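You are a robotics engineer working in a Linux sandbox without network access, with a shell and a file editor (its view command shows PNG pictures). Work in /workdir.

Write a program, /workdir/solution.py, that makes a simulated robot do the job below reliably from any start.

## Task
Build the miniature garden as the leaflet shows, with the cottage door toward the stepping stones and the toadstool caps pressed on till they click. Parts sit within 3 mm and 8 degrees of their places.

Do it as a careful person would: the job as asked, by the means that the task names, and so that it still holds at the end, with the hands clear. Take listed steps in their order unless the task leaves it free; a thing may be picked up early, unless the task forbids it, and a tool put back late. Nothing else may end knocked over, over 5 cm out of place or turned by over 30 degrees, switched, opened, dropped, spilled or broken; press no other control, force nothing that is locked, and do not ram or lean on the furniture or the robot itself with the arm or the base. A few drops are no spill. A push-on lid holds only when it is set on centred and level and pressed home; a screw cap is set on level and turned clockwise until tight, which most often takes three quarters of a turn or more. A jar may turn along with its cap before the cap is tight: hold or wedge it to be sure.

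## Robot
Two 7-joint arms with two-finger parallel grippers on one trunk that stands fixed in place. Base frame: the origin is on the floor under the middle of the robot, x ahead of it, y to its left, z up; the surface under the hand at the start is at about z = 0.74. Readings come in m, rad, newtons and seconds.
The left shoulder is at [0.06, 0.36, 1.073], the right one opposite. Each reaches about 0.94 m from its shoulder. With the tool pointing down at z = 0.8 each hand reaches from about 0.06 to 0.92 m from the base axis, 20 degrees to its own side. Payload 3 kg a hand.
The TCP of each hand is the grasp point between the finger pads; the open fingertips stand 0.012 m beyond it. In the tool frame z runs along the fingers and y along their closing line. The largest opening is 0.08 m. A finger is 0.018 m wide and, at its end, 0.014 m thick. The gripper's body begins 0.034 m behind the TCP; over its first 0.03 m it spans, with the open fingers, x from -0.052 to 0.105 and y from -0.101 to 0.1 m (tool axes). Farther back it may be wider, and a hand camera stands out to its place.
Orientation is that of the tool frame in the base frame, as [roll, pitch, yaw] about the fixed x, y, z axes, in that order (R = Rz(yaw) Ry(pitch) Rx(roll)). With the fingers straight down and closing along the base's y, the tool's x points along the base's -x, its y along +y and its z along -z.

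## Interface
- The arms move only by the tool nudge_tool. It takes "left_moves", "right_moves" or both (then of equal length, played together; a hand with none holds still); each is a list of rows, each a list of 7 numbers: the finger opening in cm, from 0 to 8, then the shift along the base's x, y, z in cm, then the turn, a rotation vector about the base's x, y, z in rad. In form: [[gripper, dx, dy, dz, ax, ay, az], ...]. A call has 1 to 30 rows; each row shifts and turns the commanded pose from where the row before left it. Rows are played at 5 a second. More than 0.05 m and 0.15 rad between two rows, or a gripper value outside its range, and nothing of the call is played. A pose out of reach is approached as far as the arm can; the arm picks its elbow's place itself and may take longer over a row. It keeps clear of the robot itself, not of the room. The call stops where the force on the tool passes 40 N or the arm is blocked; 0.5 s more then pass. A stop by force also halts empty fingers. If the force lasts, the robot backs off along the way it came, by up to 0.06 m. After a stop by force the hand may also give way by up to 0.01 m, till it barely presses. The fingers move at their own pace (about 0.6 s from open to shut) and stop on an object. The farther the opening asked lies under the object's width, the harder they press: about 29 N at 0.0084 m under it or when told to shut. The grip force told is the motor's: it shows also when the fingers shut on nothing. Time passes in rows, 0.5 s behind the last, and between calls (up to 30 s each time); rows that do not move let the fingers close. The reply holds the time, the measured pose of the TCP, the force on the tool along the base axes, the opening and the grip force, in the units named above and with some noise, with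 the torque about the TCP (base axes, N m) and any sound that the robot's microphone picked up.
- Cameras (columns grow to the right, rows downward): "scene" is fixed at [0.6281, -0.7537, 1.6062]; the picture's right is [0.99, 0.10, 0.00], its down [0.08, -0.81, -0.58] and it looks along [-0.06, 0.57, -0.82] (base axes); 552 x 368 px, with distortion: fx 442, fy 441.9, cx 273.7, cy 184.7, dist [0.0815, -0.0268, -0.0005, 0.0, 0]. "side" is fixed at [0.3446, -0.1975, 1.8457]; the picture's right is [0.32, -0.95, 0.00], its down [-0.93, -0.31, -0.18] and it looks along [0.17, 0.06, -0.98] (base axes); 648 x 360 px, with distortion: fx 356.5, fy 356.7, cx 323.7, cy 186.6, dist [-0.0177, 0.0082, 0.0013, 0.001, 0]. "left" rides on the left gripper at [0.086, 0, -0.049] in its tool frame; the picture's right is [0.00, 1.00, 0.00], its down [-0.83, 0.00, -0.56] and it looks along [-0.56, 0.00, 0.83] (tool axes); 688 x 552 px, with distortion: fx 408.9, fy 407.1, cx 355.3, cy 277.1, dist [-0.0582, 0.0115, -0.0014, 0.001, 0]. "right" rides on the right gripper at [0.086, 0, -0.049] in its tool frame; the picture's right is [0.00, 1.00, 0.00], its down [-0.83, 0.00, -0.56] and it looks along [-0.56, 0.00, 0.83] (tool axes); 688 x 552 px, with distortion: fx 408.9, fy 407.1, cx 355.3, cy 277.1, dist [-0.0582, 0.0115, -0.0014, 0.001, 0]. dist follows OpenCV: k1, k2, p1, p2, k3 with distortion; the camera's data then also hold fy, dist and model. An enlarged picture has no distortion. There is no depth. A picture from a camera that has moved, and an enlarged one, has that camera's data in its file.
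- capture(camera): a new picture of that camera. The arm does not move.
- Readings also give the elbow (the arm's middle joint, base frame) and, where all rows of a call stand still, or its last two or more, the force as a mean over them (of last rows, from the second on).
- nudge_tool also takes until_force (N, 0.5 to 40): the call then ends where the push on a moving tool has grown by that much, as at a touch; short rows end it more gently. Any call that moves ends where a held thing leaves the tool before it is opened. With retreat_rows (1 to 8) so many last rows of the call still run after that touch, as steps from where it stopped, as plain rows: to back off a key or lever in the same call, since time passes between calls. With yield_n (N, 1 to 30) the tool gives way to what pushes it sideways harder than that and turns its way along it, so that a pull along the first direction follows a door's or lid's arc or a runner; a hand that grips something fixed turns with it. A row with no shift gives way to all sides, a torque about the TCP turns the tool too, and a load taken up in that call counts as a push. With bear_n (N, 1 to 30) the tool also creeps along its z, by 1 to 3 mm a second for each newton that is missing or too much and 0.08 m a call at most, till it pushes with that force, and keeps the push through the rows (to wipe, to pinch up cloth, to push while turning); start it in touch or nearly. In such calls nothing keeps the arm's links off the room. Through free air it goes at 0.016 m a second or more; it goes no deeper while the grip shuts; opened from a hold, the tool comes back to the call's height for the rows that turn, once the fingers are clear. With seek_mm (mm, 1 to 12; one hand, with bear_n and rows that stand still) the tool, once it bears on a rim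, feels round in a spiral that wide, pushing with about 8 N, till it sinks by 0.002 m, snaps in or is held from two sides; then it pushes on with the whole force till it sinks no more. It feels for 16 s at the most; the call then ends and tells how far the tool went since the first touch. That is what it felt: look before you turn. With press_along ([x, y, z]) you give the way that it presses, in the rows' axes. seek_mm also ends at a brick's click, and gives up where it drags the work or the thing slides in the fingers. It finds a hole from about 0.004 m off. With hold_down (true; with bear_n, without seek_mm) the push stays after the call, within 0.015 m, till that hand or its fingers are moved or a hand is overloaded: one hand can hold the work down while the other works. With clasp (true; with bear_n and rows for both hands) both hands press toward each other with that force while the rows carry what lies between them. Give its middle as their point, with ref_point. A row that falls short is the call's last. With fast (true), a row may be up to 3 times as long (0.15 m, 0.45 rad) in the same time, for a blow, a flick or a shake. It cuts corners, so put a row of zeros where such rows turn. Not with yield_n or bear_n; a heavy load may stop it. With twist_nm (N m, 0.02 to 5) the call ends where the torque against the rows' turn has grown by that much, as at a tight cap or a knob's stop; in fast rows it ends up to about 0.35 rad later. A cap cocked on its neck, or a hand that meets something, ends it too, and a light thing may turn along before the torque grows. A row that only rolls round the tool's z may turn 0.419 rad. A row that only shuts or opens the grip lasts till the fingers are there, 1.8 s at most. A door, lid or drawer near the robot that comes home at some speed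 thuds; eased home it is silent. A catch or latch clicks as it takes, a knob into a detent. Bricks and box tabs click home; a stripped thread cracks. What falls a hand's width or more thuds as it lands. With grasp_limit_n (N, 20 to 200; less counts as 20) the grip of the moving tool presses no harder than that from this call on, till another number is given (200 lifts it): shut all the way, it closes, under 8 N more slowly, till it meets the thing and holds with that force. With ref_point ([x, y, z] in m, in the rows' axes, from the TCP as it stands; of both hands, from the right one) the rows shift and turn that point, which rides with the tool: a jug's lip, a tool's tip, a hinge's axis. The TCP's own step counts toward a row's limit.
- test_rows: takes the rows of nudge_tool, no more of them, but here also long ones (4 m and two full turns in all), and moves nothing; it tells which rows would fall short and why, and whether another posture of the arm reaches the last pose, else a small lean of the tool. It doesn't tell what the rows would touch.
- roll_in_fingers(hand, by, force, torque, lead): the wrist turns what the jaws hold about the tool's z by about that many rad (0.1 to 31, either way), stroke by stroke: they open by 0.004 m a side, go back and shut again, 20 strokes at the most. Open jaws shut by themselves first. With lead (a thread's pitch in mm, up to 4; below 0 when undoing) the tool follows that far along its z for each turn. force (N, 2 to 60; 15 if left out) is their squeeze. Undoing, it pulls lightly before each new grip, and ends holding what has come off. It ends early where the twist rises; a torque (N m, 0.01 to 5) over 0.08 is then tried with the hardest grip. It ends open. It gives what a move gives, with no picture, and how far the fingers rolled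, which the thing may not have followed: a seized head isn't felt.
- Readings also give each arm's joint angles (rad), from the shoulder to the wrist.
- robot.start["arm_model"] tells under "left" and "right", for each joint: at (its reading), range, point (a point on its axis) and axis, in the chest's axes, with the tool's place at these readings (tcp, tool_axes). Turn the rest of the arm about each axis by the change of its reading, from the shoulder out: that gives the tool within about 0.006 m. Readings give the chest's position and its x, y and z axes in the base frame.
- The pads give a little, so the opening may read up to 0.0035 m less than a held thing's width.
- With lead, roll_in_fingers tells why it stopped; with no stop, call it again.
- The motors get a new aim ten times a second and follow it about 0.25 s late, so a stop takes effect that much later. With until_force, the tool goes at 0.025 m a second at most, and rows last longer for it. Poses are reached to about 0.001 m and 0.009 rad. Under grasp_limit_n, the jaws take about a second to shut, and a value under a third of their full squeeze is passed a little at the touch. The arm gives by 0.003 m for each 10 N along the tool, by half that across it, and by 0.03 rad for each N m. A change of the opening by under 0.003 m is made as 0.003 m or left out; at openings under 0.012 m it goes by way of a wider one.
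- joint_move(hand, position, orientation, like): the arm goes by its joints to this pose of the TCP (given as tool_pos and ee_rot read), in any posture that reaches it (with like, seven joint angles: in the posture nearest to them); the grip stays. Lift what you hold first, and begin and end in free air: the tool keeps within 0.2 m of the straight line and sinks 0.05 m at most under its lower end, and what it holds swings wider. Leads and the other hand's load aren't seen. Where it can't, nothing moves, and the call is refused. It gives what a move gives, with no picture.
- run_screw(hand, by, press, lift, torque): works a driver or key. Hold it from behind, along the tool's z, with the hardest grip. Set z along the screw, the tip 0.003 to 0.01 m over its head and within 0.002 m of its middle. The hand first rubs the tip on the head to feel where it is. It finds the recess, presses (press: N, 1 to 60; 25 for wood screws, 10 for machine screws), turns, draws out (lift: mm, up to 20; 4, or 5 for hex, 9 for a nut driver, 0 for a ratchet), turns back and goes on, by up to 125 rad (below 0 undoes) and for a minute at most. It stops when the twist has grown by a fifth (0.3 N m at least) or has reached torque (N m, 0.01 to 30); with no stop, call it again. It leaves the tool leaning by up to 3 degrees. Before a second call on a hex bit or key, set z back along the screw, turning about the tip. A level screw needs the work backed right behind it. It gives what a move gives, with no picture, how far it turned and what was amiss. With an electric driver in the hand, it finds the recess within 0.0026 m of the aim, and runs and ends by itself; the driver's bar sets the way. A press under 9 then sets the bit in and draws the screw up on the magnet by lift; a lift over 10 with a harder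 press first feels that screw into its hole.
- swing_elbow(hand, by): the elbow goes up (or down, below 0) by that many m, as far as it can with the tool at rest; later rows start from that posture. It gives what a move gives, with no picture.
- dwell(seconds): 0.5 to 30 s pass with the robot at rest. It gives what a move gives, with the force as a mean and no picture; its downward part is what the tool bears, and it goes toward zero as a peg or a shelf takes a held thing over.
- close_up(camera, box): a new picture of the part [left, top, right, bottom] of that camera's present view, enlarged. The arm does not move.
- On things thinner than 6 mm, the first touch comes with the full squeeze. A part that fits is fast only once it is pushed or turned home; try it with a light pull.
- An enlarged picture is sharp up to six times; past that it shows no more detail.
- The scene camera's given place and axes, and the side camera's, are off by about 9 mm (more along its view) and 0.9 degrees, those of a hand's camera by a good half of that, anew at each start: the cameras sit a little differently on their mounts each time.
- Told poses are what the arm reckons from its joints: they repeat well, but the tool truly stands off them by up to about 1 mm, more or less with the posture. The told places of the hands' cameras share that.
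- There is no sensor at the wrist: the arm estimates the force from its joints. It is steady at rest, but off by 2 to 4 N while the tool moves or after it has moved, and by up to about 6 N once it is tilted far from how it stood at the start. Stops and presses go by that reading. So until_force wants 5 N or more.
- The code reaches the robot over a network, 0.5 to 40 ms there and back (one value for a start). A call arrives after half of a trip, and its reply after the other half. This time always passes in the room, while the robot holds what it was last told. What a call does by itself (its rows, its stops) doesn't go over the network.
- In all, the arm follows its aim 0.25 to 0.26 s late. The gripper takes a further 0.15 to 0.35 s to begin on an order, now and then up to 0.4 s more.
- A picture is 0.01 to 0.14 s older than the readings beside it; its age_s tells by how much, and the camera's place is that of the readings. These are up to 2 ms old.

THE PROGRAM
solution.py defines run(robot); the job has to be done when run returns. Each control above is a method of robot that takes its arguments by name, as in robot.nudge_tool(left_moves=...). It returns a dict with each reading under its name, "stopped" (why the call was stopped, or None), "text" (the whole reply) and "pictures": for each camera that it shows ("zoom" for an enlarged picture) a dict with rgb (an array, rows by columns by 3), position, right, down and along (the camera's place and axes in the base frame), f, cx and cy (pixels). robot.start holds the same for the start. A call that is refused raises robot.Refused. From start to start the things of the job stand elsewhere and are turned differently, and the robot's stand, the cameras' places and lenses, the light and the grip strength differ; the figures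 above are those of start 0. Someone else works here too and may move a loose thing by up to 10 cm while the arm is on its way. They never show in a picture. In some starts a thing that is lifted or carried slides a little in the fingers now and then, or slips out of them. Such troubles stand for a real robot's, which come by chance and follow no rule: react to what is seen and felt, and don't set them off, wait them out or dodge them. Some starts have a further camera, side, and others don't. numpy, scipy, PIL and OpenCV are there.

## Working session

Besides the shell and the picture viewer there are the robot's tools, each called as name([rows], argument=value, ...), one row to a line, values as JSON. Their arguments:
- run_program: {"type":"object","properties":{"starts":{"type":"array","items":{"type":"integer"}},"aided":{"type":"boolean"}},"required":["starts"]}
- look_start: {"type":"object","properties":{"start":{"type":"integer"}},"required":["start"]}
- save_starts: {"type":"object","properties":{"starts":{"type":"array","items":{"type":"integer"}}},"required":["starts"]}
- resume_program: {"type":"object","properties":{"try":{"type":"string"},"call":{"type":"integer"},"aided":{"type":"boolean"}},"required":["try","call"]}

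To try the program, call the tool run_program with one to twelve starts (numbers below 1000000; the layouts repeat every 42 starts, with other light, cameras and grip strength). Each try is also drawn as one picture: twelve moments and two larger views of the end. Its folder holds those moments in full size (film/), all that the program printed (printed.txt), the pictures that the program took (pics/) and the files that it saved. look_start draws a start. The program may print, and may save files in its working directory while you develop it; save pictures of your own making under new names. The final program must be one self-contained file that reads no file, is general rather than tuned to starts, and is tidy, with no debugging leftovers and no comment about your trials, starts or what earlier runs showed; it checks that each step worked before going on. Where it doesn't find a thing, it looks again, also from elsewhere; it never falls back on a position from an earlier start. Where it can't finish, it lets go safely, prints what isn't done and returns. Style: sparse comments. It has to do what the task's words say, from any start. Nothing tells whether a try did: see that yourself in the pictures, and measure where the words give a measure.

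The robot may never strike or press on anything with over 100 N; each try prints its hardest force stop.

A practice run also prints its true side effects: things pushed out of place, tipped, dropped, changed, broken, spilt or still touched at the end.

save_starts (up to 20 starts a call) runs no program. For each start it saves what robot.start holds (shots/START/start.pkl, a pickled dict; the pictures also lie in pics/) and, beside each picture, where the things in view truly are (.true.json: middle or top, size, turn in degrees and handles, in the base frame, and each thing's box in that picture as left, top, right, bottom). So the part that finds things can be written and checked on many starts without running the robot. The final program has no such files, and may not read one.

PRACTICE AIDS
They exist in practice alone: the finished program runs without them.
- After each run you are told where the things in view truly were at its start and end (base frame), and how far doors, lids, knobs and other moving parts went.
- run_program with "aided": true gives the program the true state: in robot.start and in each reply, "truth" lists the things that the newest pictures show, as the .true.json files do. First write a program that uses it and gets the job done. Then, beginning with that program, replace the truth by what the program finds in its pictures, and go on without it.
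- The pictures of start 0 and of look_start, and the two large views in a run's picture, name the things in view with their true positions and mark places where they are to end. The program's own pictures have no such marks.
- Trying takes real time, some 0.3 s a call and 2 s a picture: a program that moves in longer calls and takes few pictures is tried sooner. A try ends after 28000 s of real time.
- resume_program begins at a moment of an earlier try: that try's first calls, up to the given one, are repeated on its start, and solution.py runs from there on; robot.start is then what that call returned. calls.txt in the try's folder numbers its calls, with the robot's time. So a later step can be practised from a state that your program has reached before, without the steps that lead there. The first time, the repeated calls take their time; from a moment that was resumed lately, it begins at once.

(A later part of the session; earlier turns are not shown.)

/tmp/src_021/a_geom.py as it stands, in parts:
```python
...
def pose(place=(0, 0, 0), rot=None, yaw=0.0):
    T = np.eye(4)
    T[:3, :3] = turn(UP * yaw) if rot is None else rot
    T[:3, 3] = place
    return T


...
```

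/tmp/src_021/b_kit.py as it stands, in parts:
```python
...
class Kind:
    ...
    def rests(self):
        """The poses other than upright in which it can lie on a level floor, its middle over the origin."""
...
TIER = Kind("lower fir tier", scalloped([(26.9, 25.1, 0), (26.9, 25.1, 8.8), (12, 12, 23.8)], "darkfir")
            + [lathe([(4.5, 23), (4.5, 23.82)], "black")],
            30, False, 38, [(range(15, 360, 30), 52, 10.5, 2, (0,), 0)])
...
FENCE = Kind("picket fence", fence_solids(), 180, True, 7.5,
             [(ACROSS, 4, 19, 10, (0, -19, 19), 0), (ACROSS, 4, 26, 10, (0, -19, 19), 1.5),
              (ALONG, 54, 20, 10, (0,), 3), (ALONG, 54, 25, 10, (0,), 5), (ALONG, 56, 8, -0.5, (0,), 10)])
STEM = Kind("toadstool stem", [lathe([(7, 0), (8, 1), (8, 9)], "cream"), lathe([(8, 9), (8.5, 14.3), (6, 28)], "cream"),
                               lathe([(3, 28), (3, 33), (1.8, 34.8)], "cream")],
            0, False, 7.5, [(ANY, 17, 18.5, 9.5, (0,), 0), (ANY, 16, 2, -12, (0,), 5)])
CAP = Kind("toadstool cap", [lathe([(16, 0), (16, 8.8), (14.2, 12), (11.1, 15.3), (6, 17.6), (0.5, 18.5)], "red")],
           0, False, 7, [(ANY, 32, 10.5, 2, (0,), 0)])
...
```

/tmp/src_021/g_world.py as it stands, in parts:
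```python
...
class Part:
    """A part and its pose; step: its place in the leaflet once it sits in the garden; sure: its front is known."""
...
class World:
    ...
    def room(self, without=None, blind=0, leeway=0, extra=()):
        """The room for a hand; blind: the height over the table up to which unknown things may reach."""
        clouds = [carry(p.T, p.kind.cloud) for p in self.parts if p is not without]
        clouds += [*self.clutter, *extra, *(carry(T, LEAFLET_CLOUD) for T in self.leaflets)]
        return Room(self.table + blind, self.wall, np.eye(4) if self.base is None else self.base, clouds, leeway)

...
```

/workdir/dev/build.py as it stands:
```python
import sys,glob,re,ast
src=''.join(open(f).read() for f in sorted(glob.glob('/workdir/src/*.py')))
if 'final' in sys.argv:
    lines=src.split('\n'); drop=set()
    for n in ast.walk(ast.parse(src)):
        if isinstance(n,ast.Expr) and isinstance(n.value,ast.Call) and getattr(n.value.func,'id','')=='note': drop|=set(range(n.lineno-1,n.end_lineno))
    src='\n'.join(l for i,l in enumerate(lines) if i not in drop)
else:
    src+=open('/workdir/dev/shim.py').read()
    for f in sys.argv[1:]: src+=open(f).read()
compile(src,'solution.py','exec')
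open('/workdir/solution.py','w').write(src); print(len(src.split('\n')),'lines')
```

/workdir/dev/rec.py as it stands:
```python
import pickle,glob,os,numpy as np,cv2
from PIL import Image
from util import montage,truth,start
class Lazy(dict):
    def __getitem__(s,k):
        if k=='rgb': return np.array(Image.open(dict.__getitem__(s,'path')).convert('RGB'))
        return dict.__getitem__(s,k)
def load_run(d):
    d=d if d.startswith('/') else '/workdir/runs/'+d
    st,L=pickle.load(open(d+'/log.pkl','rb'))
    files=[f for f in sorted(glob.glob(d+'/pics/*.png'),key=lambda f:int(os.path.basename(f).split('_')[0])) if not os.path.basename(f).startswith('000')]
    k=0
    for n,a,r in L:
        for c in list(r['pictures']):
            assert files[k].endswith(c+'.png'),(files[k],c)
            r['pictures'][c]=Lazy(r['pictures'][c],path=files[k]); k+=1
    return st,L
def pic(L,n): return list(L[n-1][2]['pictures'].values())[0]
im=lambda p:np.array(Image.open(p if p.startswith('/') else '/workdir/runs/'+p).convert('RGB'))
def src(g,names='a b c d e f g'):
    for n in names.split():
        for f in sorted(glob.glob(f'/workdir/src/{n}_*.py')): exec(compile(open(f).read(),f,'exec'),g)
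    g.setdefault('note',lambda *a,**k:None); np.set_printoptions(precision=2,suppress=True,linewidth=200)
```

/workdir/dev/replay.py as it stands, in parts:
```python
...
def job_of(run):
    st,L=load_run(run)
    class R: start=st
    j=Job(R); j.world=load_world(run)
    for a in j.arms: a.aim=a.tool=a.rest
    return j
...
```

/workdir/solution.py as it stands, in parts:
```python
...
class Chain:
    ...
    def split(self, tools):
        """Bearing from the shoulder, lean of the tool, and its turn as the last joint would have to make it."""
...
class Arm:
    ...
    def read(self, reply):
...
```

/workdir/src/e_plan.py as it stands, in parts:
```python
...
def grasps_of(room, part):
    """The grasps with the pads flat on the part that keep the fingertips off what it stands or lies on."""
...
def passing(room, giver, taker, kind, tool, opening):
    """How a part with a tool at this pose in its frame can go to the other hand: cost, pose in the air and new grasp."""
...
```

```bash
cd /workdir/dev; cat > t_pass3.py <<'E'
from replay import *
j=job_of('020_start43'); w=j.world; w.parts=[]; w.base=pose((520,-300,740))
for kind in (FENCE,CAP,STEM,TIER):
  p=Part(kind,pose((560,100,740))@kind.rests()[0]); w.parts=[p]; room=w.room(p)
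  G=grasps_of(room,p); fam={g.family:g for g in G}; print(kind.name,len(G),len(fam))
  for f,g in list(fam.items())[::max(1,len(fam)//4)]:
    t=time.time(); c,M,g2=passing(room,j.arms[1].chain,j.arms[0].chain,kind,g.tool,g.release); print('  ',f,round(g.cost,1),round(c,1),g2 and (g2.family,g2.opening),round(time.time()-t,1))
E
python3 t_pass3.py; cd ..; python3 dev/build.py
```

```text
picket fence 106 106
   (54, 20, -160, 0, 0) 11.3 9.2 ((4, 19, -40, 0, 90), np.int64(34)) 0.2
   (54, 20, 100, 0, 0) 3.1 inf None 0.2
   (54, 25, 115, 0, 0) 6.0 inf None 0.2
   (56, 8, -40, 0, 0) 17.3 inf None 0.2
   (56, 8, 155, 0, 0) 17.1 10.0 ((4, 19, -40, 0, 90), np.int64(34)) 0.6
toadstool cap 254 29
   (32, 10.5, -180, 0, 0) 1.2 10.3 ((32, 10.5, 40, 0, 0), np.int64(60)) 0.4
   (32, 10.5, 160, 0, 0) 2.8 9.1 ((32, 10.5, 30, 0, 0), np.int64(60)) 0.8
   (32, 10.5, 115, 0, 0) 7.1 7.8 ((32, 10.5, 30, 0, 0), 42) 0.5
   (32, 10.5, -135, 0, 0) 3.2 4.6 ((32, 10.5, 0, 0, 0), np.int64(60)) 0.5
   (32, 10.5, -115, 0, 0) 7.1 5.2 ((32, 10.5, 10, 0, 0), 42) 0.7
toadstool stem 104 104
   (17, 18.5, 25, 0, 0) 8.5 inf None 0.6
   (17, 18.5, -150, 0, 0) 8.4 inf None 0.4
   (16, 2, 25, 0, 0) 13.5 inf None 0.6
   (16, 2, -150, 0, 0) 13.4 8.3 ((17, 18.5, -30, 0, 0), np.int64(45)) 0.6
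lower fir tier 300 25
   (52, 10.5, -180, 0, 0) 0.0 10.5 ((52, 10.5, 40, 0, 0), np.int64(80)) 0.4
   (52, 10.5, -150, 0, 0) 2.4 6.7 ((52, 10.5, 20, 0, 0), np.int64(80)) 0.3
   (52, 10.5, -120, 0, 0) 7.8 inf None 0.2
   (52, 10.5, 145, 0, 0) 3.1 6.8 ((52, 10.5, 10, 0, 0), np.int64(80)) 0.4
   (52, 10.5, 175, 0, 0) 0.2 9.6 ((52, 10.5, 40, 0, 0), np.int64(80)) 0.4
2245 lines
```

run_program(starts=[43,85,127,169,91,133,84,96], aided=true)

```text
start 43: the program ran to its end; ended at 758 s after 375 calls; force stops 0; side effects: none; picture: runs/022_start43/film.png
truly, at the start (base frame, m): garden base middle [0.518, -0.123, 0.752], turned -8.0 degrees; cottage middle [0.542, 0.046, 0.766], turned -27.0 degrees; footbridge middle [0.763, -0.392, 0.758], turned 104.0 degrees; picket fence middle [0.678, -0.359, 0.758], turned -64.0 degrees; picket fence middle [0.583, -0.564, 0.758], turned -158.0 degrees; fir trunk middle [0.709, -0.003, 0.774], turned -112.0 degrees; toadstool stem middle [0.95, -0.371, 0.757], turned -146.0 degrees; toadstool stem middle [0.536, -0.366, 0.757], turned 120.0 degrees; lamp post middle [0.638, 0.09, 0.773], turned -78.0 degrees; cottage roof middle [0.452, 0.042, 0.755], turned -81.0 degrees; chimney middle [0.374, 0.122, 0.759], turned -167.0 degrees; lower fir tier middle [0.729, 0.224, 0.752], turned -41.0 degrees; fir top middle [0.629, 0.181, 0.761], turned 133.0 degrees; toadstool cap middle [0.466, -0.333, 0.749], turned -45.0 degrees; toadstool cap middle [0.647, -0.271, 0.749], turned -164.0 degrees; spout middle [0.56, 0.345, 0.754], turned -90.0 degrees
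truly, at the end (base frame, m): garden base middle [0.519, -0.123, 0.752], turned -8.0 degrees; cottage middle [0.504, -0.081, 0.776], turned -8.0 degrees; footbridge middle [0.548, -0.167, 0.768], turned 172.0 degrees; picket fence middle [0.423, -0.177, 0.768], turned -8.0 degrees; picket fence middle [0.619, -0.07, 0.768], turned 172.0 degrees; fir trunk middle [0.431, -0.066, 0.784], turned -129.0 degrees; toadstool stem middle [0.578, -0.109, 0.767], turned -35.0 degrees; toadstool stem middle [0.425, -0.126, 0.767], turned 161.0 degrees; lamp post middle [0.619, -0.157, 0.783], turned -98.0 degrees; cottage roof middle [0.504, -0.081, 0.81], turned -8.0 degrees; chimney middle [0.505, -0.081, 0.829], turned 172.0 degrees; lower fir tier middle [0.431, -0.066, 0.792], turned -97.0 degrees; fir top middle [0.431, -0.066, 0.825], turned 122.0 degrees; toadstool cap middle [0.578, -0.109, 0.788], turned -38.0 degrees; toadstool cap middle [0.425, -0.126, 0.788], turned -106.0 degrees; middle slate middle [0.623, 0.55, 0.745], turned -90.0 degrees
Trying again: the toadstool stem needs another grasp.
The garden is built.
VERDICT ok 0 [1.52 0.   0.  ]
real time 1451 cpu 182

start 85: the program ran to its end; ended at 1124 s after 382 calls; force stops 0; side effects: none; picture: runs/022_start85/film.png
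truly, at the start (base frame, m): garden base middle [0.518, -0.123, 0.752], turned -8.0 degrees; cottage middle [0.542, 0.046, 0.766], turned -27.0 degrees; footbridge middle [0.763, -0.392, 0.758], turned 104.0 degrees; picket fence middle [0.678, -0.359, 0.758], turned -64.0 degrees; picket fence middle [0.583, -0.564, 0.758], turned -158.0 degrees; fir trunk middle [0.709, -0.003, 0.774], turned -112.0 degrees; toadstool stem middle [0.95, -0.371, 0.757], turned -146.0 degrees; toadstool stem middle [0.536, -0.366, 0.757], turned 120.0 degrees; lamp post middle [0.638, 0.09, 0.773], turned -78.0 degrees; cottage roof middle [0.452, 0.042, 0.755], turned -81.0 degrees; chimney middle [0.374, 0.122, 0.759], turned -167.0 degrees; lower fir tier middle [0.729, 0.224, 0.752], turned -41.0 degrees; fir top middle [0.629, 0.181, 0.761], turned 133.0 degrees; toadstool cap middle [0.466, -0.333, 0.749], turned -45.0 degrees; toadstool cap middle [0.647, -0.271, 0.749], turned -164.0 degrees; plant cup middle [0.635, 0.352, 0.773], turned -90.0 degrees
truly, at the end (base frame, m): garden base middle [0.519, -0.123, 0.752], turned -8.0 degrees; cottage middle [0.504, -0.081, 0.776], turned -8.0 degrees; footbridge middle [0.548, -0.168, 0.768], turned 172.0 degrees; picket fence middle [0.423, -0.176, 0.768], turned -7.0 degrees; picket fence middle [0.619, -0.07, 0.768], turned 172.0 degrees; fir trunk middle [0.431, -0.066, 0.784], turned -130.0 degrees; toadstool stem middle [0.953, -0.38, 0.748], turned 158.0 degrees; toadstool stem middle [0.425, -0.126, 0.767], turned 166.0 degrees; lamp post middle [0.619, -0.157, 0.783], turned -98.0 degrees; cottage roof middle [0.505, -0.081, 0.81], turned -8.0 degrees; chimney middle [0.505, -0.081, 0.829], turned -8.0 degrees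; lower fir tier middle [0.431, -0.066, 0.792], turned -68.0 degrees; fir top middle [0.431, -0.066, 0.825], turned 162.0 degrees; toadstool cap middle [0.466, -0.333, 0.749], turned -45.0 degrees; toadstool cap middle [0.647, -0.271, 0.749], turned -164.0 degrees; waterfall basin middle [0.605, 0.74, 0.768], turned -90.0 degrees
Trying again: the right arm was stopped: stopped in row 9 (right hand): the held thing left the tool; the commanded pose is now the measured one.
Trying again: the chimney is not where it was.
Trying again: the right arm was stopped: stopped in row 14 (right hand): the held thing left the tool; the commanded pose is now the measured one.
Trying again: the toadstool stem cannot be grasped.
Trying again: the toadstool stem cannot be grasped.
Trying again: the toadstool stem cannot be grasped.
Trying again: the toadstool stem cannot be grasped.
Trying again: the toadstool stem cannot be grasped.
Trying again: the toadstool stem cannot be grasped.
Trying again: the toadstool stem cannot be grasped.
Trying again: the toadstool stem cannot be grasped.
Trying again: the toadstool stem cannot be grasped.
Trying again: the toadstool stem cannot be grasped.
Trying again: the toadstool stem cannot be grasped.
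Trying again: the toadstool stem cannot be grasped.
Trying again: the toadstool stem cannot be grasped.
Trying again: the toadstool stem cannot be grasped.
Trying again: the toadstool stem cannot be grasped.
Stopped: too many attempts have failed.
Not done: toadstool stem, toadstool cap, toadstool cap
VERDICT ['toadstool stem [155.   0.   0.]', 'toadstool cap [212.  38.   0.]', 'toadstool cap [175.  38.   0.]'] 3 [1.34 0.   1.  ]
real time 2091 cpu 594

start 127: the program ran to its end; ended at 758 s after 374 calls; force stops 0; side effects: none; picture: runs/022_start127/film.png
truly, at the start (base frame, m): garden base middle [0.518, -0.123, 0.752], turned -8.0 degrees; cottage middle [0.542, 0.046, 0.766], turned -27.0 degrees; footbridge middle [0.763, -0.392, 0.758], turned 104.0 degrees; picket fence middle [0.678, -0.359, 0.758], turned -64.0 degrees; picket fence middle [0.583, -0.564, 0.758], turned -158.0 degrees; fir trunk middle [0.709, -0.003, 0.774], turned -112.0 degrees; toadstool stem middle [0.95, -0.371, 0.757], turned -146.0 degrees; toadstool stem middle [0.536, -0.366, 0.757], turned 120.0 degrees; lamp post middle [0.638, 0.09, 0.773], turned -78.0 degrees; cottage roof middle [0.452, 0.042, 0.755], turned -81.0 degrees; chimney middle [0.374, 0.122, 0.759], turned -167.0 degrees; lower fir tier middle [0.729, 0.224, 0.752], turned -41.0 degrees; fir top middle [0.629, 0.181, 0.761], turned 133.0 degrees; toadstool cap middle [0.466, -0.333, 0.749], turned -45.0 degrees; toadstool cap middle [0.647, -0.271, 0.749], turned -164.0 degrees; plant cup middle [0.635, 0.352, 0.773], turned -90.0 degrees
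truly, at the end (base frame, m): garden base middle [0.519, -0.123, 0.752], turned -8.0 degrees; cottage middle [0.505, -0.081, 0.776], turned -8.0 degrees; footbridge middle [0.548, -0.167, 0.768], turned 172.0 degrees; picket fence middle [0.422, -0.176, 0.768], turned -8.0 degrees; picket fence middle [0.619, -0.071, 0.768], turned 172.0 degrees; fir trunk middle [0.431, -0.066, 0.784], turned -135.0 degrees; toadstool stem middle [0.579, -0.109, 0.767], turned -3.0 degrees; lamp post middle [0.618, -0.157, 0.783], turned -98.0 degrees; cottage roof middle [0.505, -0.082, 0.81], turned -8.0 degrees; chimney middle [0.505, -0.082, 0.829], turned 172.0 degrees; lower fir tier middle [0.431, -0.066, 0.792], turned -67.0 degrees; fir top middle [0.431, -0.065, 0.825], turned 163.0 degrees; toadstool cap middle [0.579, -0.109, 0.788], turned -46.0 degrees; toadstool cap middle [0.426, -0.125, 0.788], turned -106.0 degrees; middle slate middle [0.623, 0.55, 0.745], turned -90.0 degrees; largest slate middle [0.54, 0.535, 0.745], turned -90.0 degrees
Trying again: the toadstool stem needs another grasp.
The garden is built.
VERDICT ok 0 [1.41 0.   0.  ]
real time 1504 cpu 176

start 169: the program ran to its end; ended at 822 s after 391 calls; force stops 0; side effects: none; picture: runs/022_start169/film.png
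truly, at the start (base frame, m): garden base middle [0.518, -0.123, 0.752], turned -8.0 degrees; cottage middle [0.542, 0.046, 0.766], turned -27.0 degrees; footbridge middle [0.763, -0.392, 0.758], turned 104.0 degrees; picket fence middle [0.678, -0.359, 0.758], turned -64.0 degrees; picket fence middle [0.583, -0.564, 0.758], turned -158.0 degrees; fir trunk middle [0.709, -0.003, 0.774], turned -112.0 degrees; toadstool stem middle [0.95, -0.371, 0.757], turned -146.0 degrees; toadstool stem middle [0.536, -0.366, 0.757], turned 120.0 degrees; lamp post middle [0.638, 0.09, 0.773], turned -78.0 degrees; cottage roof middle [0.452, 0.042, 0.755], turned -81.0 degrees; chimney middle [0.374, 0.122, 0.759], turned -167.0 degrees; lower fir tier middle [0.729, 0.224, 0.752], turned -41.0 degrees; fir top middle [0.629, 0.181, 0.761], turned 133.0 degrees; toadstool cap middle [0.466, -0.333, 0.749], turned -45.0 degrees; toadstool cap middle [0.647, -0.271, 0.749], turned -164.0 degrees; plant cup middle [0.635, 0.352, 0.773], turned -90.0 degrees
truly, at the end (base frame, m): garden base middle [0.519, -0.123, 0.752], turned -8.0 degrees; cottage middle [0.504, -0.081, 0.776], turned -8.0 degrees; footbridge middle [0.548, -0.167, 0.768], turned -8.0 degrees; picket fence middle [0.423, -0.176, 0.768], turned -8.0 degrees; picket fence middle [0.618, -0.071, 0.768], turned 172.0 degrees; fir trunk middle [0.431, -0.066, 0.784], turned -134.0 degrees; toadstool stem middle [0.579, -0.109, 0.767], turned -4.0 degrees; toadstool stem middle [0.425, -0.126, 0.767], turned 162.0 degrees; lamp post middle [0.618, -0.157, 0.783], turned -98.0 degrees; cottage roof middle [0.504, -0.082, 0.81], turned -8.0 degrees; chimney middle [0.503, -0.082, 0.829], turned 173.0 degrees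; toadstool cap middle [0.579, -0.109, 0.788], turned -48.0 degrees; toadstool cap middle [0.425, -0.126, 0.788], turned -106.0 degrees; middle slate middle [0.623, 0.55, 0.745], turned -90.0 degrees; largest slate middle [0.54, 0.535, 0.745], turned -90.0 degrees; large slate middle [0.705, 0.54, 0.745], turned -90.0 degrees
Trying again: the footbridge was not gripped well.
Trying again: the toadstool stem needs another grasp.
The garden is built.
VERDICT ok 0 [2.25 0.   1.  ]
real time 1574 cpu 223

start 91: the program ran to its end; ended at 977 s after 447 calls; force stops 0; side effects: none; picture: runs/022_start91/film.png
truly, at the start (base frame, m): garden base middle [0.559, -0.055, 0.752], turned 155.0 degrees; cottage middle [0.938, 0.273, 0.766], turned 167.0 degrees; footbridge middle [0.592, -0.26, 0.758], turned 134.0 degrees; picket fence middle [0.737, -0.394, 0.758], turned 123.0 degrees; picket fence middle [0.802, -0.32, 0.758], turned 128.0 degrees; fir trunk middle [0.721, 0.192, 0.774], turned -123.0 degrees; toadstool stem middle [0.928, -0.299, 0.757], turned 161.0 degrees; toadstool stem middle [0.829, -0.38, 0.757], turned -138.0 degrees; lamp post middle [0.654, 0.228, 0.773], turned -103.0 degrees; cottage roof middle [0.617, 0.329, 0.755], turned 85.0 degrees; chimney middle [0.562, 0.357, 0.759], turned 118.0 degrees; lower fir tier middle [0.511, 0.151, 0.752], turned -36.0 degrees; fir top middle [0.458, 0.277, 0.761], turned -110.0 degrees; toadstool cap middle [0.719, -0.468, 0.749], turned -108.0 degrees; toadstool cap middle [0.713, -0.227, 0.749], turned 123.0 degrees; spout middle [0.61, 0.445, 0.754], turned -90.0 degrees
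truly, at the end (base frame, m): garden base middle [0.559, -0.055, 0.752], turned 155.0 degrees; cottage middle [0.56, -0.1, 0.776], turned 155.0 degrees; footbridge middle [0.544, -0.004, 0.768], turned 156.0 degrees; picket fence middle [0.447, -0.076, 0.768], turned -25.0 degrees; picket fence middle [0.666, -0.033, 0.768], turned 155.0 degrees; fir trunk middle [0.625, -0.136, 0.784], turned -158.0 degrees; toadstool stem middle [0.497, -0.051, 0.767], turned 51.0 degrees; toadstool stem middle [0.648, -0.08, 0.767], turned -23.0 degrees; lamp post middle [0.472, 0.007, 0.783], turned -115.0 degrees; cottage roof middle [0.559, -0.101, 0.81], turned -25.0 degrees; chimney middle [0.56, -0.101, 0.829], turned 65.0 degrees; lower fir tier middle [0.625, -0.136, 0.792], turned -55.0 degrees; fir top middle [0.625, -0.136, 0.825], turned -155.0 degrees; toadstool cap middle [0.497, -0.051, 0.788], turned -107.0 degrees; toadstool cap middle [0.648, -0.08, 0.788], turned 148.0 degrees; plant cup middle [0.685, 0.452, 0.773], turned -90.0 degrees
Trying again: the picket fence has shifted in the hand.
The garden is built.
VERDICT ok 0 [1.78 0.   1.  ]
real time 1778 cpu 226

start 133: the program ran to its end; ended at 907 s after 446 calls; force stops 0; side effects: none; picture: runs/022_start133/film.png
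truly, at the start (base frame, m): garden base middle [0.559, -0.055, 0.752], turned 155.0 degrees; cottage middle [0.938, 0.273, 0.766], turned 167.0 degrees; footbridge middle [0.592, -0.26, 0.758], turned 134.0 degrees; picket fence middle [0.737, -0.394, 0.758], turned 123.0 degrees; picket fence middle [0.802, -0.32, 0.758], turned 128.0 degrees; fir trunk middle [0.721, 0.192, 0.774], turned -123.0 degrees; toadstool stem middle [0.928, -0.299, 0.757], turned 161.0 degrees; toadstool stem middle [0.829, -0.38, 0.757], turned -138.0 degrees; lamp post middle [0.654, 0.228, 0.773], turned -103.0 degrees; cottage roof middle [0.617, 0.329, 0.755], turned 85.0 degrees; chimney middle [0.562, 0.357, 0.759], turned 118.0 degrees; lower fir tier middle [0.511, 0.151, 0.752], turned -36.0 degrees; fir top middle [0.458, 0.277, 0.761], turned -110.0 degrees; toadstool cap middle [0.719, -0.468, 0.749], turned -108.0 degrees; toadstool cap middle [0.713, -0.227, 0.749], turned 123.0 degrees; spout middle [0.61, 0.445, 0.754], turned -90.0 degrees
truly, at the end (base frame, m): garden base middle [0.559, -0.055, 0.752], turned 155.0 degrees; cottage middle [0.56, -0.1, 0.776], turned 155.0 degrees; footbridge middle [0.543, -0.004, 0.768], turned 155.0 degrees; picket fence middle [0.448, -0.077, 0.768], turned 155.0 degrees; picket fence middle [0.666, -0.033, 0.768], turned 155.0 degrees; fir trunk middle [0.625, -0.136, 0.784], turned -153.0 degrees; toadstool stem middle [0.497, -0.051, 0.767], turned -45.0 degrees; toadstool stem middle [0.648, -0.08, 0.767], turned 72.0 degrees; lamp post middle [0.472, 0.006, 0.783], turned -115.0 degrees; cottage roof middle [0.559, -0.1, 0.81], turned -25.0 degrees; chimney middle [0.558, -0.1, 0.829], turned 65.0 degrees; lower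 fir tier middle [0.625, -0.136, 0.792], turned -55.0 degrees; fir top middle [0.625, -0.137, 0.825], turned -145.0 degrees; toadstool cap middle [0.497, -0.051, 0.788], turned -109.0 degrees; toadstool cap middle [0.648, -0.08, 0.788], turned 148.0 degrees; plant cup middle [0.685, 0.452, 0.773], turned -90.0 degrees
Trying again: the left arm was stopped: stopped in row 22 (left hand): the held thing left the tool; the commanded pose is now the measured one.
Trying again: the lower fir tier is not where it was.
Trying again: the toadstool stem needs another grasp.
The garden is built.
VERDICT ok 0 [2.24 0.   0.  ]
real time 1623 cpu 173

start 84: the program ran to its end; ended at 777 s after 382 calls; force stops 0; side effects: none; picture: runs/022_start84/film.png
truly, at the start (base frame, m): garden base middle [0.564, -0.077, 0.752], turned -172.0 degrees; cottage middle [0.629, 0.252, 0.766], turned -146.0 degrees; footbridge middle [0.746, -0.201, 0.758], turned 96.0 degrees; picket fence middle [0.909, -0.34, 0.758], turned 165.0 degrees; picket fence middle [0.765, -0.311, 0.758], turned -11.0 degrees; fir trunk middle [0.574, 0.054, 0.774], turned -117.0 degrees; toadstool stem middle [0.396, -0.145, 0.757], turned -74.0 degrees; toadstool stem middle [0.58, -0.369, 0.757], turned -89.0 degrees; lamp post middle [0.674, 0.113, 0.773], turned -114.0 degrees; cottage roof middle [0.576, 0.155, 0.755], turned 115.0 degrees; chimney middle [0.383, -0.009, 0.759], turned 2.0 degrees; lower fir tier middle [0.819, 0.229, 0.752], turned -128.0 degrees; fir top middle [0.746, 0.041, 0.761], turned 179.0 degrees; toadstool cap middle [0.685, -0.36, 0.749], turned -10.0 degrees; toadstool cap middle [0.678, -0.465, 0.749], turned 117.0 degrees; plant cup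 middle [0.635, 0.402, 0.773], turned -90.0 degrees
truly, at the end (base frame, m): garden base middle [0.564, -0.077, 0.752], turned -172.0 degrees; cottage middle [0.589, -0.114, 0.776], turned -172.0 degrees; footbridge middle [0.524, -0.043, 0.768], turned -172.0 degrees; picket fence middle [0.482, -0.155, 0.768], turned 8.0 degrees; picket fence middle [0.642, 0.0, 0.768], turned 8.0 degrees; fir trunk middle [0.664, -0.11, 0.784], turned -124.0 degrees; toadstool stem middle [0.654, -0.05, 0.767], turned -113.0 degrees; toadstool stem middle [0.51, -0.107, 0.767], turned -61.0 degrees; lamp post middle [0.458, -0.072, 0.783], turned -172.0 degrees; cottage roof middle [0.589, -0.115, 0.81], turned 8.0 degrees; chimney middle [0.589, -0.114, 0.829], turned 98.0 degrees; lower fir tier middle [0.664, -0.11, 0.792], turned -143.0 degrees; fir top middle [0.664, -0.109, 0.825], turned 158.0 degrees; toadstool cap middle [0.51, -0.107, 0.788], turned 13.0 degrees; toadstool cap middle [0.654, -0.05, 0.788], turned -165.0 degrees; middle slate middle [0.623, 0.6, 0.745], turned -90.0 degrees
The garden is built.
VERDICT ok 0 [1.65 0.   0.  ]
real time 1469 cpu 167

start 96: the program ran to its end; ended at 776 s after 393 calls; force stops 0; side effects: none; picture: runs/022_start96/film.png
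truly, at the start (base frame, m): garden base middle [0.673, 0.011, 0.752], turned -171.0 degrees; cottage middle [0.936, 0.355, 0.766], turned -135.0 degrees; footbridge middle [0.834, -0.277, 0.758], turned 72.0 degrees; picket fence middle [0.59, -0.312, 0.758], turned -7.0 degrees; picket fence middle [0.947, -0.318, 0.758], turned 170.0 degrees; fir trunk middle [0.835, 0.179, 0.774], turned -119.0 degrees; toadstool stem middle [0.756, 0.188, 0.757], turned -34.0 degrees; toadstool stem middle [0.763, -0.249, 0.757], turned 37.0 degrees; lamp post middle [0.824, 0.294, 0.773], turned -127.0 degrees; cottage roof middle [0.607, 0.167, 0.755], turned 149.0 degrees; chimney middle [0.595, 0.458, 0.759], turned 37.0 degrees; lower fir tier middle [0.754, 0.287, 0.752], turned 71.0 degrees; fir top middle [0.677, 0.419, 0.761], turned -20.0 degrees; toadstool cap middle [0.684, -0.209, 0.749], turned -174.0 degrees; toadstool cap middle [0.759, -0.178, 0.749], turned 96.0 degrees; spout middle [0.66, 0.495, 0.754], turned -90.0 degrees
truly, at the end (base frame, m): garden base middle [0.673, 0.011, 0.752], turned -171.0 degrees; cottage middle [0.699, -0.027, 0.776], turned -171.0 degrees; footbridge middle [0.632, 0.044, 0.768], turned 9.0 degrees; picket fence middle [0.75, 0.089, 0.768], turned -171.0 degrees; picket fence middle [0.593, -0.068, 0.768], turned 9.0 degrees; fir trunk middle [0.774, -0.02, 0.784], turned -140.0 degrees; toadstool stem middle [0.763, 0.039, 0.767], turned -130.0 degrees; toadstool stem middle [0.62, -0.02, 0.767], turned -9.0 degrees; lamp post middle [0.568, 0.014, 0.783], turned -81.0 degrees; cottage roof middle [0.699, -0.027, 0.81], turned 9.0 degrees; chimney middle [0.7, -0.027, 0.829], turned 9.0 degrees; lower fir tier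 middle [0.773, -0.02, 0.792], turned 49.0 degrees; fir top middle [0.773, -0.02, 0.825], turned -131.0 degrees; toadstool cap middle [0.62, -0.02, 0.788], turned -155.0 degrees; toadstool cap middle [0.763, 0.039, 0.788], turned 160.0 degrees; smallest slate middle [0.645, 0.565, 0.745], turned -90.0 degrees
The garden is built.
VERDICT ok 0 [1.91 0.   0.  ]
real time 1506 cpu 138
```

```bash
cd /workdir/dev; python3 pinches.py 022 | cut -c1-170; grep -n -A22 'STEP 11' ../runs/022_start85/notes.txt | grep -v ' lawn ' | head -50 | cut -c1-220; grep -B6 'MISHAP' ../runs/022_start85/notes.txt | head -24 | cut -c1-200
```

```text
start127 256 toadstool stem h 62 short 44 pitch 51 cam 1 push 1 cost 7.8 | MISHAP the toadstool stem needs another grasp  
start127 263 toadstool stem h 31 short 7 pitch 34 cam -1 push 19 cost 20.2 | grip 11.6 12.75 [ 1.4 -1.9 1.1] [-0.67 0.75 -0.74]  
start133 75 cottage        h 25 short 8 pitch 49 cam 1 push 0 cost 4.5 | grip 39.7 54.28 [-0.1 0. 1.8] [-0.17 -0.34 0.16]  
start169 274 toadstool stem h 44 short 30 pitch 55 cam 1 push 0 cost 5.8 | MISHAP the toadstool stem needs another grasp  
start169 282 toadstool stem h 31 short 7 pitch 33 cam -1 push 18 cost 18.9 | grip 11.5 13.28 [-0.5 1.4 0.2] [-0.45 1.01 0.67]  
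start43 257 toadstool stem h 56 short 46 pitch 54 cam 1 push 0 cost 5.8 | MISHAP the toadstool stem needs another grasp  
start43 264 toadstool stem h 32 short 7 pitch 36 cam -1 push 17 cost 19.1 | grip 11.1 12.79 [-2.2 1.4 1.4] [-0.07 0.14 0.18]  
start84 235 picket fence   h 21 short 1 pitch 45 cam 1 push 0 cost 3.9 | grip 3.1 49.72 [-1.4 -0.3 0.5] [ 0.32 -0.54 0.01]  
start85 174 chimney        h 46 short 34 pitch 35 cam 1 push 0 cost 3.3 | MISHAP the chimney is not where it was  
start85 310 toadstool stem h 30 short 4 pitch 35 cam -1 push 7 cost 10.1 | grip 12.4 13.83 [ 5. -0.1 0.9] [-0.48 -0.35 -0.17]  
start91 76 cottage        h 24 short 11 pitch 48 cam 1 push 0 cost 4.7 | grip 41.3 53.55 [-1.7 1.3 1.4] [-0.21 -0.53 -0.29]  
start96 68 cottage        h 29 short 6 pitch 39 cam 1 push 0 cost 3.8 | grip 42.2 50.67 [ 0.6 -1.9 -1. ] [-0.95 -0.28 -0.43]  
225:298 STEP 11 toadstool stem
226-298 chosen inf None
227-299 swing [-0.49  1.17  0.6   1.2   0.28  0.41 -1.28] [-0.13  1.07  0.03  1.14  1.04  0.6  -1.6 ]
228-304 refit toadstool stem [ 949.58 -369.82  739.35] [-0.42 -0.02 -0.57] [ 0. -0.  0.] 0.91
229-304 chosen inf None
230-304 pinch 26.14 ('right', np.float64(13.830135127060203), np.float64(38.031914101666054), np.float64(10.064448762021396), array([  0.  ,   0.  ,  16.  , -10.55, -99.44,  16.  ]))
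231-307 refit toadstool stem [ 950.   -369.53  739.26] [ 0.42  0.29 -0.08] [0. 0. 0.] 0.93
232-310 grip 12.4 13.83 [ 5.  -0.1  0.9] [-0.48 -0.35 -0.17]
233-311 stopped stopped in row 14 (right hand): the held thing left the tool; the commanded pose is now the measured one [ 0.5  1.2 -2.6] 0.0
234-311 MISHAP the right arm was stopped: stopped in row 14 (right hand): the held thing left the tool; the commanded pose is now the measured one
238-319 sighting toadstool stem [ 975.28 -195.3   748.03] 42.81 88.44 1.01
239-319 sighting toadstool stem [ 955.96 -369.19  747.88] 34.18 85.77 1.08
240-319 sighting toadstool stem [ 949.7  -396.47  749.52] -137.4 92.16 1.24
241-319 sighting toadstool stem [ 983.51 -141.45  747.53] -121.15 87.31 0.95
242-319 sighting toadstool stem [ 979.07 -145.91  748.31] -127.67 88.35 0.97
243-319 sighting toadstool stem [ 968.73 -214.74  751.23] -154.9 100.91 1.04
244-319 sighting toadstool stem [ 977.81 -125.48  747.94] 50.82 87.71 0.95
245-319 sighting toadstool stem [ 975.68 -197.35  747.89] 37.28 87.77 1.03
246-319 sighting toadstool stem [ 949.7  -396.47  749.52] -137.4 92.16 1.24
247-319 sighting toadstool stem [ 980.19 -140.59  747.73] 44.78 87.81 0.92
--
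258:319 STEP 11 toadstool stem
259-319 chosen inf None
260-323 refit toadstool stem [ 948.61 -395.98  749.93] [-1.09  0.49  0.41] [-1.76  0.4  -4.3 ] 0.66
261-323 chosen inf None
262-323 pinch inf None
263-323 MISHAP the toadstool stem cannot be grasped
264:323 STEP 11 toadstool stem
265-323 chosen inf None
266-327 refit toadstool stem [ 949.43 -395.59  749.89] [ 0.82  0.39 -0.04] [-1.29  0.18  0.35] 0.67
267-327 chosen inf None
268-327 pinch inf None
269-327 MISHAP the toadstool stem cannot be grasped
270:327 STEP 11 toadstool stem
271-327 chosen inf None
272-331 refit toadstool stem [ 949.72 -395.2   749.7 ] [ 0.29  0.39 -0.19] [-3.97  1.12  1.15] 0.83
273-331 chosen inf None
274-331 pinch inf None
275-331 MISHAP the toadstool stem cannot be grasped
276:331 STEP 11 toadstool stem
277-331 chosen inf None
278-335 refit toadstool stem [ 949.83 -395.24  749.71] [ 0.11 -0.04  0.01] [-0.49 -0.   -0.55] 0.88
279-335 chosen inf None
280-335 pinch inf None
281-335 MISHAP the toadstool stem cannot be grasped
282:335 STEP 11 toadstool stem
283-335 chosen inf None
284-339 refit toadstool stem [ 950.22 -395.12  749.54] [ 0.4   0.12 -0.17] [0.05 0.2  0.03] 0.88
285-339 chosen inf None
286-339 pinch inf None
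134 chosen 0.83 ('right', array([373.56, 122.78, 739.08]), (14, 28, 0, 0, 0))
136 swing [ 0.45  0.51  0.55  2.11 -0.44  0.64  1.08] [ 1.    0.44 -0.    2.12 -0.01  0.59  0.79]
139 refit chimney [373.47 122.98 738.94] [-0.09  0.2  -0.13] [-0.   -0.    0.79] 0.91
142 grip 13.5 14 [1.9 0.6 2. ] [-0.49 -0.06 -0.45]
145 held [ 0.37  0.04 -0.4 ] [ 0.32  1.   -0.15] tilt 1.27 0.89
146 stopped stopped in row 9 (right hand): the held thing left the tool; the commanded pose is now the measured one [1.1 0.1 0.4] 0.0
146 MISHAP the right arm was stopped: stopped in row 9 (right hand): the held thing left the tool; the commanded pose is now the measured one
--
165 chosen inf None
168 swing [ 0.01  0.41  0.68  2.27 -0.47  0.59 -0.7 ] [ 0.72  0.32 -0.    2.29 -0.    0.53 -1.03]
171 refit chimney [443.05 -18.91 744.72] [-0.13  0.11 -0.13] [1.16 0.2  0.02] 0.76
171 chosen inf None
171 pinch 3.27 ('right', np.float64(37.97136814894293), np.float64(47.97136814894293), np.float64(3.266731618364227), array([  2.96,  25.51,  36.96,   9.54,  82.18, 119.08]))
174 refit chimney [443.96 -20.84 744.75] [ 0.91 -1.93  0.03] [ 0.18 -0.   -4.67] 0.36
174 MISHAP the chimney is not where it was
--
304 refit toadstool stem [ 949.58 -369.82  739.35] [-0.42 -0.02 -0.57] [ 0. -0.  0.] 0.91
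304 chosen inf None
304 pinch 26.14 ('right', np.float64(13.830135127060203), np.float64(38.031914101666054), np.float64(10.064448762021396), array([  0.  ,   0.  ,  16.  , -10.55, -99.44,  16.  ]))
307 refit toadstool stem [ 950.   -369.53  739.26] [ 0.42  0.29 -0.08] [0. 0. 0.] 0.93
310 grip 12.4 13.83 [ 5.  -0.1  0.9] [-0.48 -0.35 -0.17]
311 stopped stopped in row 14 (right hand): the held thing left the tool; the commanded pose is now the measured one [ 0.5  1.2 -2.6] 0.0
311 MISHAP the right arm was stopped: stopped in row 14 (right hand): the held thing left the tool; the commanded pose is now the measured one
--
```

```bash
cd /workdir; python3 dev/build.py final; cat > dev/lint.py <<'E'
import ast,re,collections
src=open('/workdir/solution.py').read(); tree=ast.parse(src)
names=collections.Counter(re.findall(r'[A-Za-z_]\w*',src))
for n in ast.walk(tree):
    if isinstance(n,(ast.FunctionDef,ast.ClassDef)) and names[n.name]<2 and not n.name.startswith('__') and n.name!='run': print('unused def',n.name)
    if isinstance(n,(ast.Import,ast.ImportFrom)):
        for a in n.names:
            if names[a.asname or a.name]<2: print('unused import',a.name)
    if isinstance(n,ast.FunctionDef):
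        st={x.id for x in ast.walk(n) if isinstance(x,ast.Name) and isinstance(x.ctx,ast.Store)}|{a.arg for a in n.args.args}
        ld={x.id for x in ast.walk(n) if isinstance(x,ast.Name) and isinstance(x.ctx,ast.Load)}
        u=st-ld-{'_','self'}
        if u: print('unused in',n.name,u)
for n in tree.body:
    if isinstance(n,ast.Assign):
        for x in ast.walk(n.targets[0]):
            if isinstance(x,ast.Name) and names[x.id]<2: print('unused global',x.id)
attrs=collections.Counter(x.attr for x in ast.walk(tree) if isinstance(x,ast.Attribute) and isinstance(x.ctx,ast.Load))
print('attrs never read',{x.attr for x in ast.walk(tree) if isinstance(x,ast.Attribute) and isinstance(x.ctx,ast.Store)}-set(attrs))
print('long lines',[i+1 for i,l in enumerate(src.split('\n')) if len(l)>132], 'note' in names, [w for w in ('open','pickle','truth') if w+'(' in src or w+'.' in src])
E
python3 dev/lint.py; cat src/a_geom.py
```

```text
2150 lines
unused in find_load {'T'}
attrs never read set()
long lines [] False []
"""Builds the miniature garden. All lengths are in mm; poses are 4 x 4 matrices in the robot's base frame."""
import collections
import contextlib
import itertools

import cv2
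import numpy as np
from scipy.ndimage import binary_erosion, binary_opening, label, maximum_filter1d
from scipy.spatial import ConvexHull, cKDTree
from scipy.spatial.transform import Rotation

rad, deg, norm = np.radians, np.degrees, np.linalg.norm
UP = np.array([0.0, 0.0, 1.0])


# ---------------------------------------------------------------- geometry

def turn(vector):
    return Rotation.from_rotvec(np.array(vector, float)).as_matrix()


def turn_of(matrix):
    return Rotation.from_matrix(matrix[:3, :3]).as_rotvec()


def pose(place=(0, 0, 0), rot=None, yaw=0.0):
    T = np.eye(4)
    T[:3, :3] = turn(UP * yaw) if rot is None else rot
    T[:3, 3] = place
    return T


def inv(T):
    return pose(-T[:3, :3].T @ T[:3, 3], T[:3, :3].T)


def carry(T, points):
    return np.asarray(points, float) @ T[:3, :3].T + T[:3, 3]


def shifted(T, by):
    return pose(T[:3, 3] + by, T[:3, :3])


def twisted(T, twist, about):
    R = turn(twist[3:])
    return pose(about + R @ (T[:3, 3] - about) + twist[:3], R @ T[:3, :3])


def yaw_of(T):
    return np.arctan2(T[1, 0] - T[0, 1], T[0, 0] + T[1, 1])


def tilt_of(T):
    return np.arccos(np.clip(T[2, 2], -1, 1))


def wrap(angle, period=2 * np.pi):
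    return (angle + period / 2) % period - period / 2


def unit(v):
    return v / np.maximum(norm(v, axis=-1, keepdims=True), 1e-12)


class Solid:
    """A convex body of one material."""

    def __init__(self, points, material):
        self.points, self.material = np.array(points, float), material
        hull = ConvexHull(self.points)
        eq = hull.equations
        self.planes = eq[np.unique(eq.round(4), axis=0, return_index=True)[1]]
        a, k = np.nonzero(hull.neighbors > np.arange(len(eq))[:, None])
        b = hull.neighbors[a, k]
        ends = np.c_[hull.simplices[a, (k + 1) % 3], hull.simplices[a, (k + 2) % 3]]
        bent = (eq[a, :3] * eq[b, :3]).sum(1) < 0.99999
        self.ends, self.sides = ends[bent], np.stack([eq[a[bent]], eq[b[bent]]], 1)


class Shape:
    """A rigid thing made of convex solids."""

    def __init__(self, solids):
        self.solids = solids
        self.points = np.vstack([s.points for s in solids])
        self.low, self.high = self.points.min(0), self.points.max(0)
        self.middle = (self.low + self.high) / 2
        self.radius = norm(self.points - self.middle, axis=1).max()
        self.planes = np.vstack([s.planes for s in solids])
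        self.first = np.cumsum([0] + [len(s.planes) for s in solids[:-1]])
        offsets = np.cumsum([0] + [len(s.points) for s in solids[:-1]])
        self.ends = np.vstack([s.ends + o for s, o in zip(solids, offsets)])
        self.sides = np.vstack([s.sides for s in solids])
        self.materials = np.array([s.material for s in solids])

    def cast(self, origin, rays):
        """Depth, solid and normal where unit rays first meet the shape."""
        depth, solid, normal = np.full(len(rays), np.inf), np.full(len(rays), -1), np.zeros((len(rays), 3))
        near = np.nonzero(norm(np.cross(rays, self.middle - origin), axis=1) < self.radius)[0]
        if len(near):
            slope = rays[near] @ self.planes[:, :3].T
            t = -(self.planes[:, :3] @ origin + self.planes[:, 3]) / np.where(abs(slope) < 1e-9, 1e-9, slope)
            entry = np.where(slope < -1e-9, t, -np.inf)
            enter = np.maximum.reduceat(entry, self.first, axis=1)
            leave = np.minimum.reduceat(np.where(slope < -1e-9, np.inf, t), self.first, axis=1)
            enter[(enter > leave) | (enter < 0)] = np.inf
            depth[near] = enter.min(1)
            met = np.isfinite(depth[near])
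            solid[near[met]] = enter[met].argmin(1)
            normal[near[met]] = self.planes[(entry[met] == depth[near[met], None]).argmax(1), :3]
        return depth, solid, normal

    def distance(self, points):
        """A lower bound of the points' distances from the shape, negative inside."""
        return np.maximum.reduceat(points @ self.planes[:, :3].T + self.planes[:, 3], self.first, axis=1).min(1)


def box(xs, ys, zs, material):
    return Solid(list(itertools.product(xs, ys, zs)), material)


def pm(half, middle=0.0):
    return middle - half, middle + half


def ring(r, z, n=32, phase=0.0):
    a = phase + np.arange(n) * 2 * np.pi / n
    return np.c_[r * np.cos(a), r * np.sin(a), np.full(n, z)]


def lathe(profile, material, n=32, phase=0.0):
    return Solid(np.vstack([ring(r, z, n, phase) for r, z in profile]), material)


def square(profile, material):
    return lathe([(w / np.sqrt(2), z) for w, z in profile], material, 4, np.pi / 4)


def prism(outline, span, axis, material):
    return Solid([np.insert(np.array(p, float), axis, s) for p in outline for s in span], material)
```

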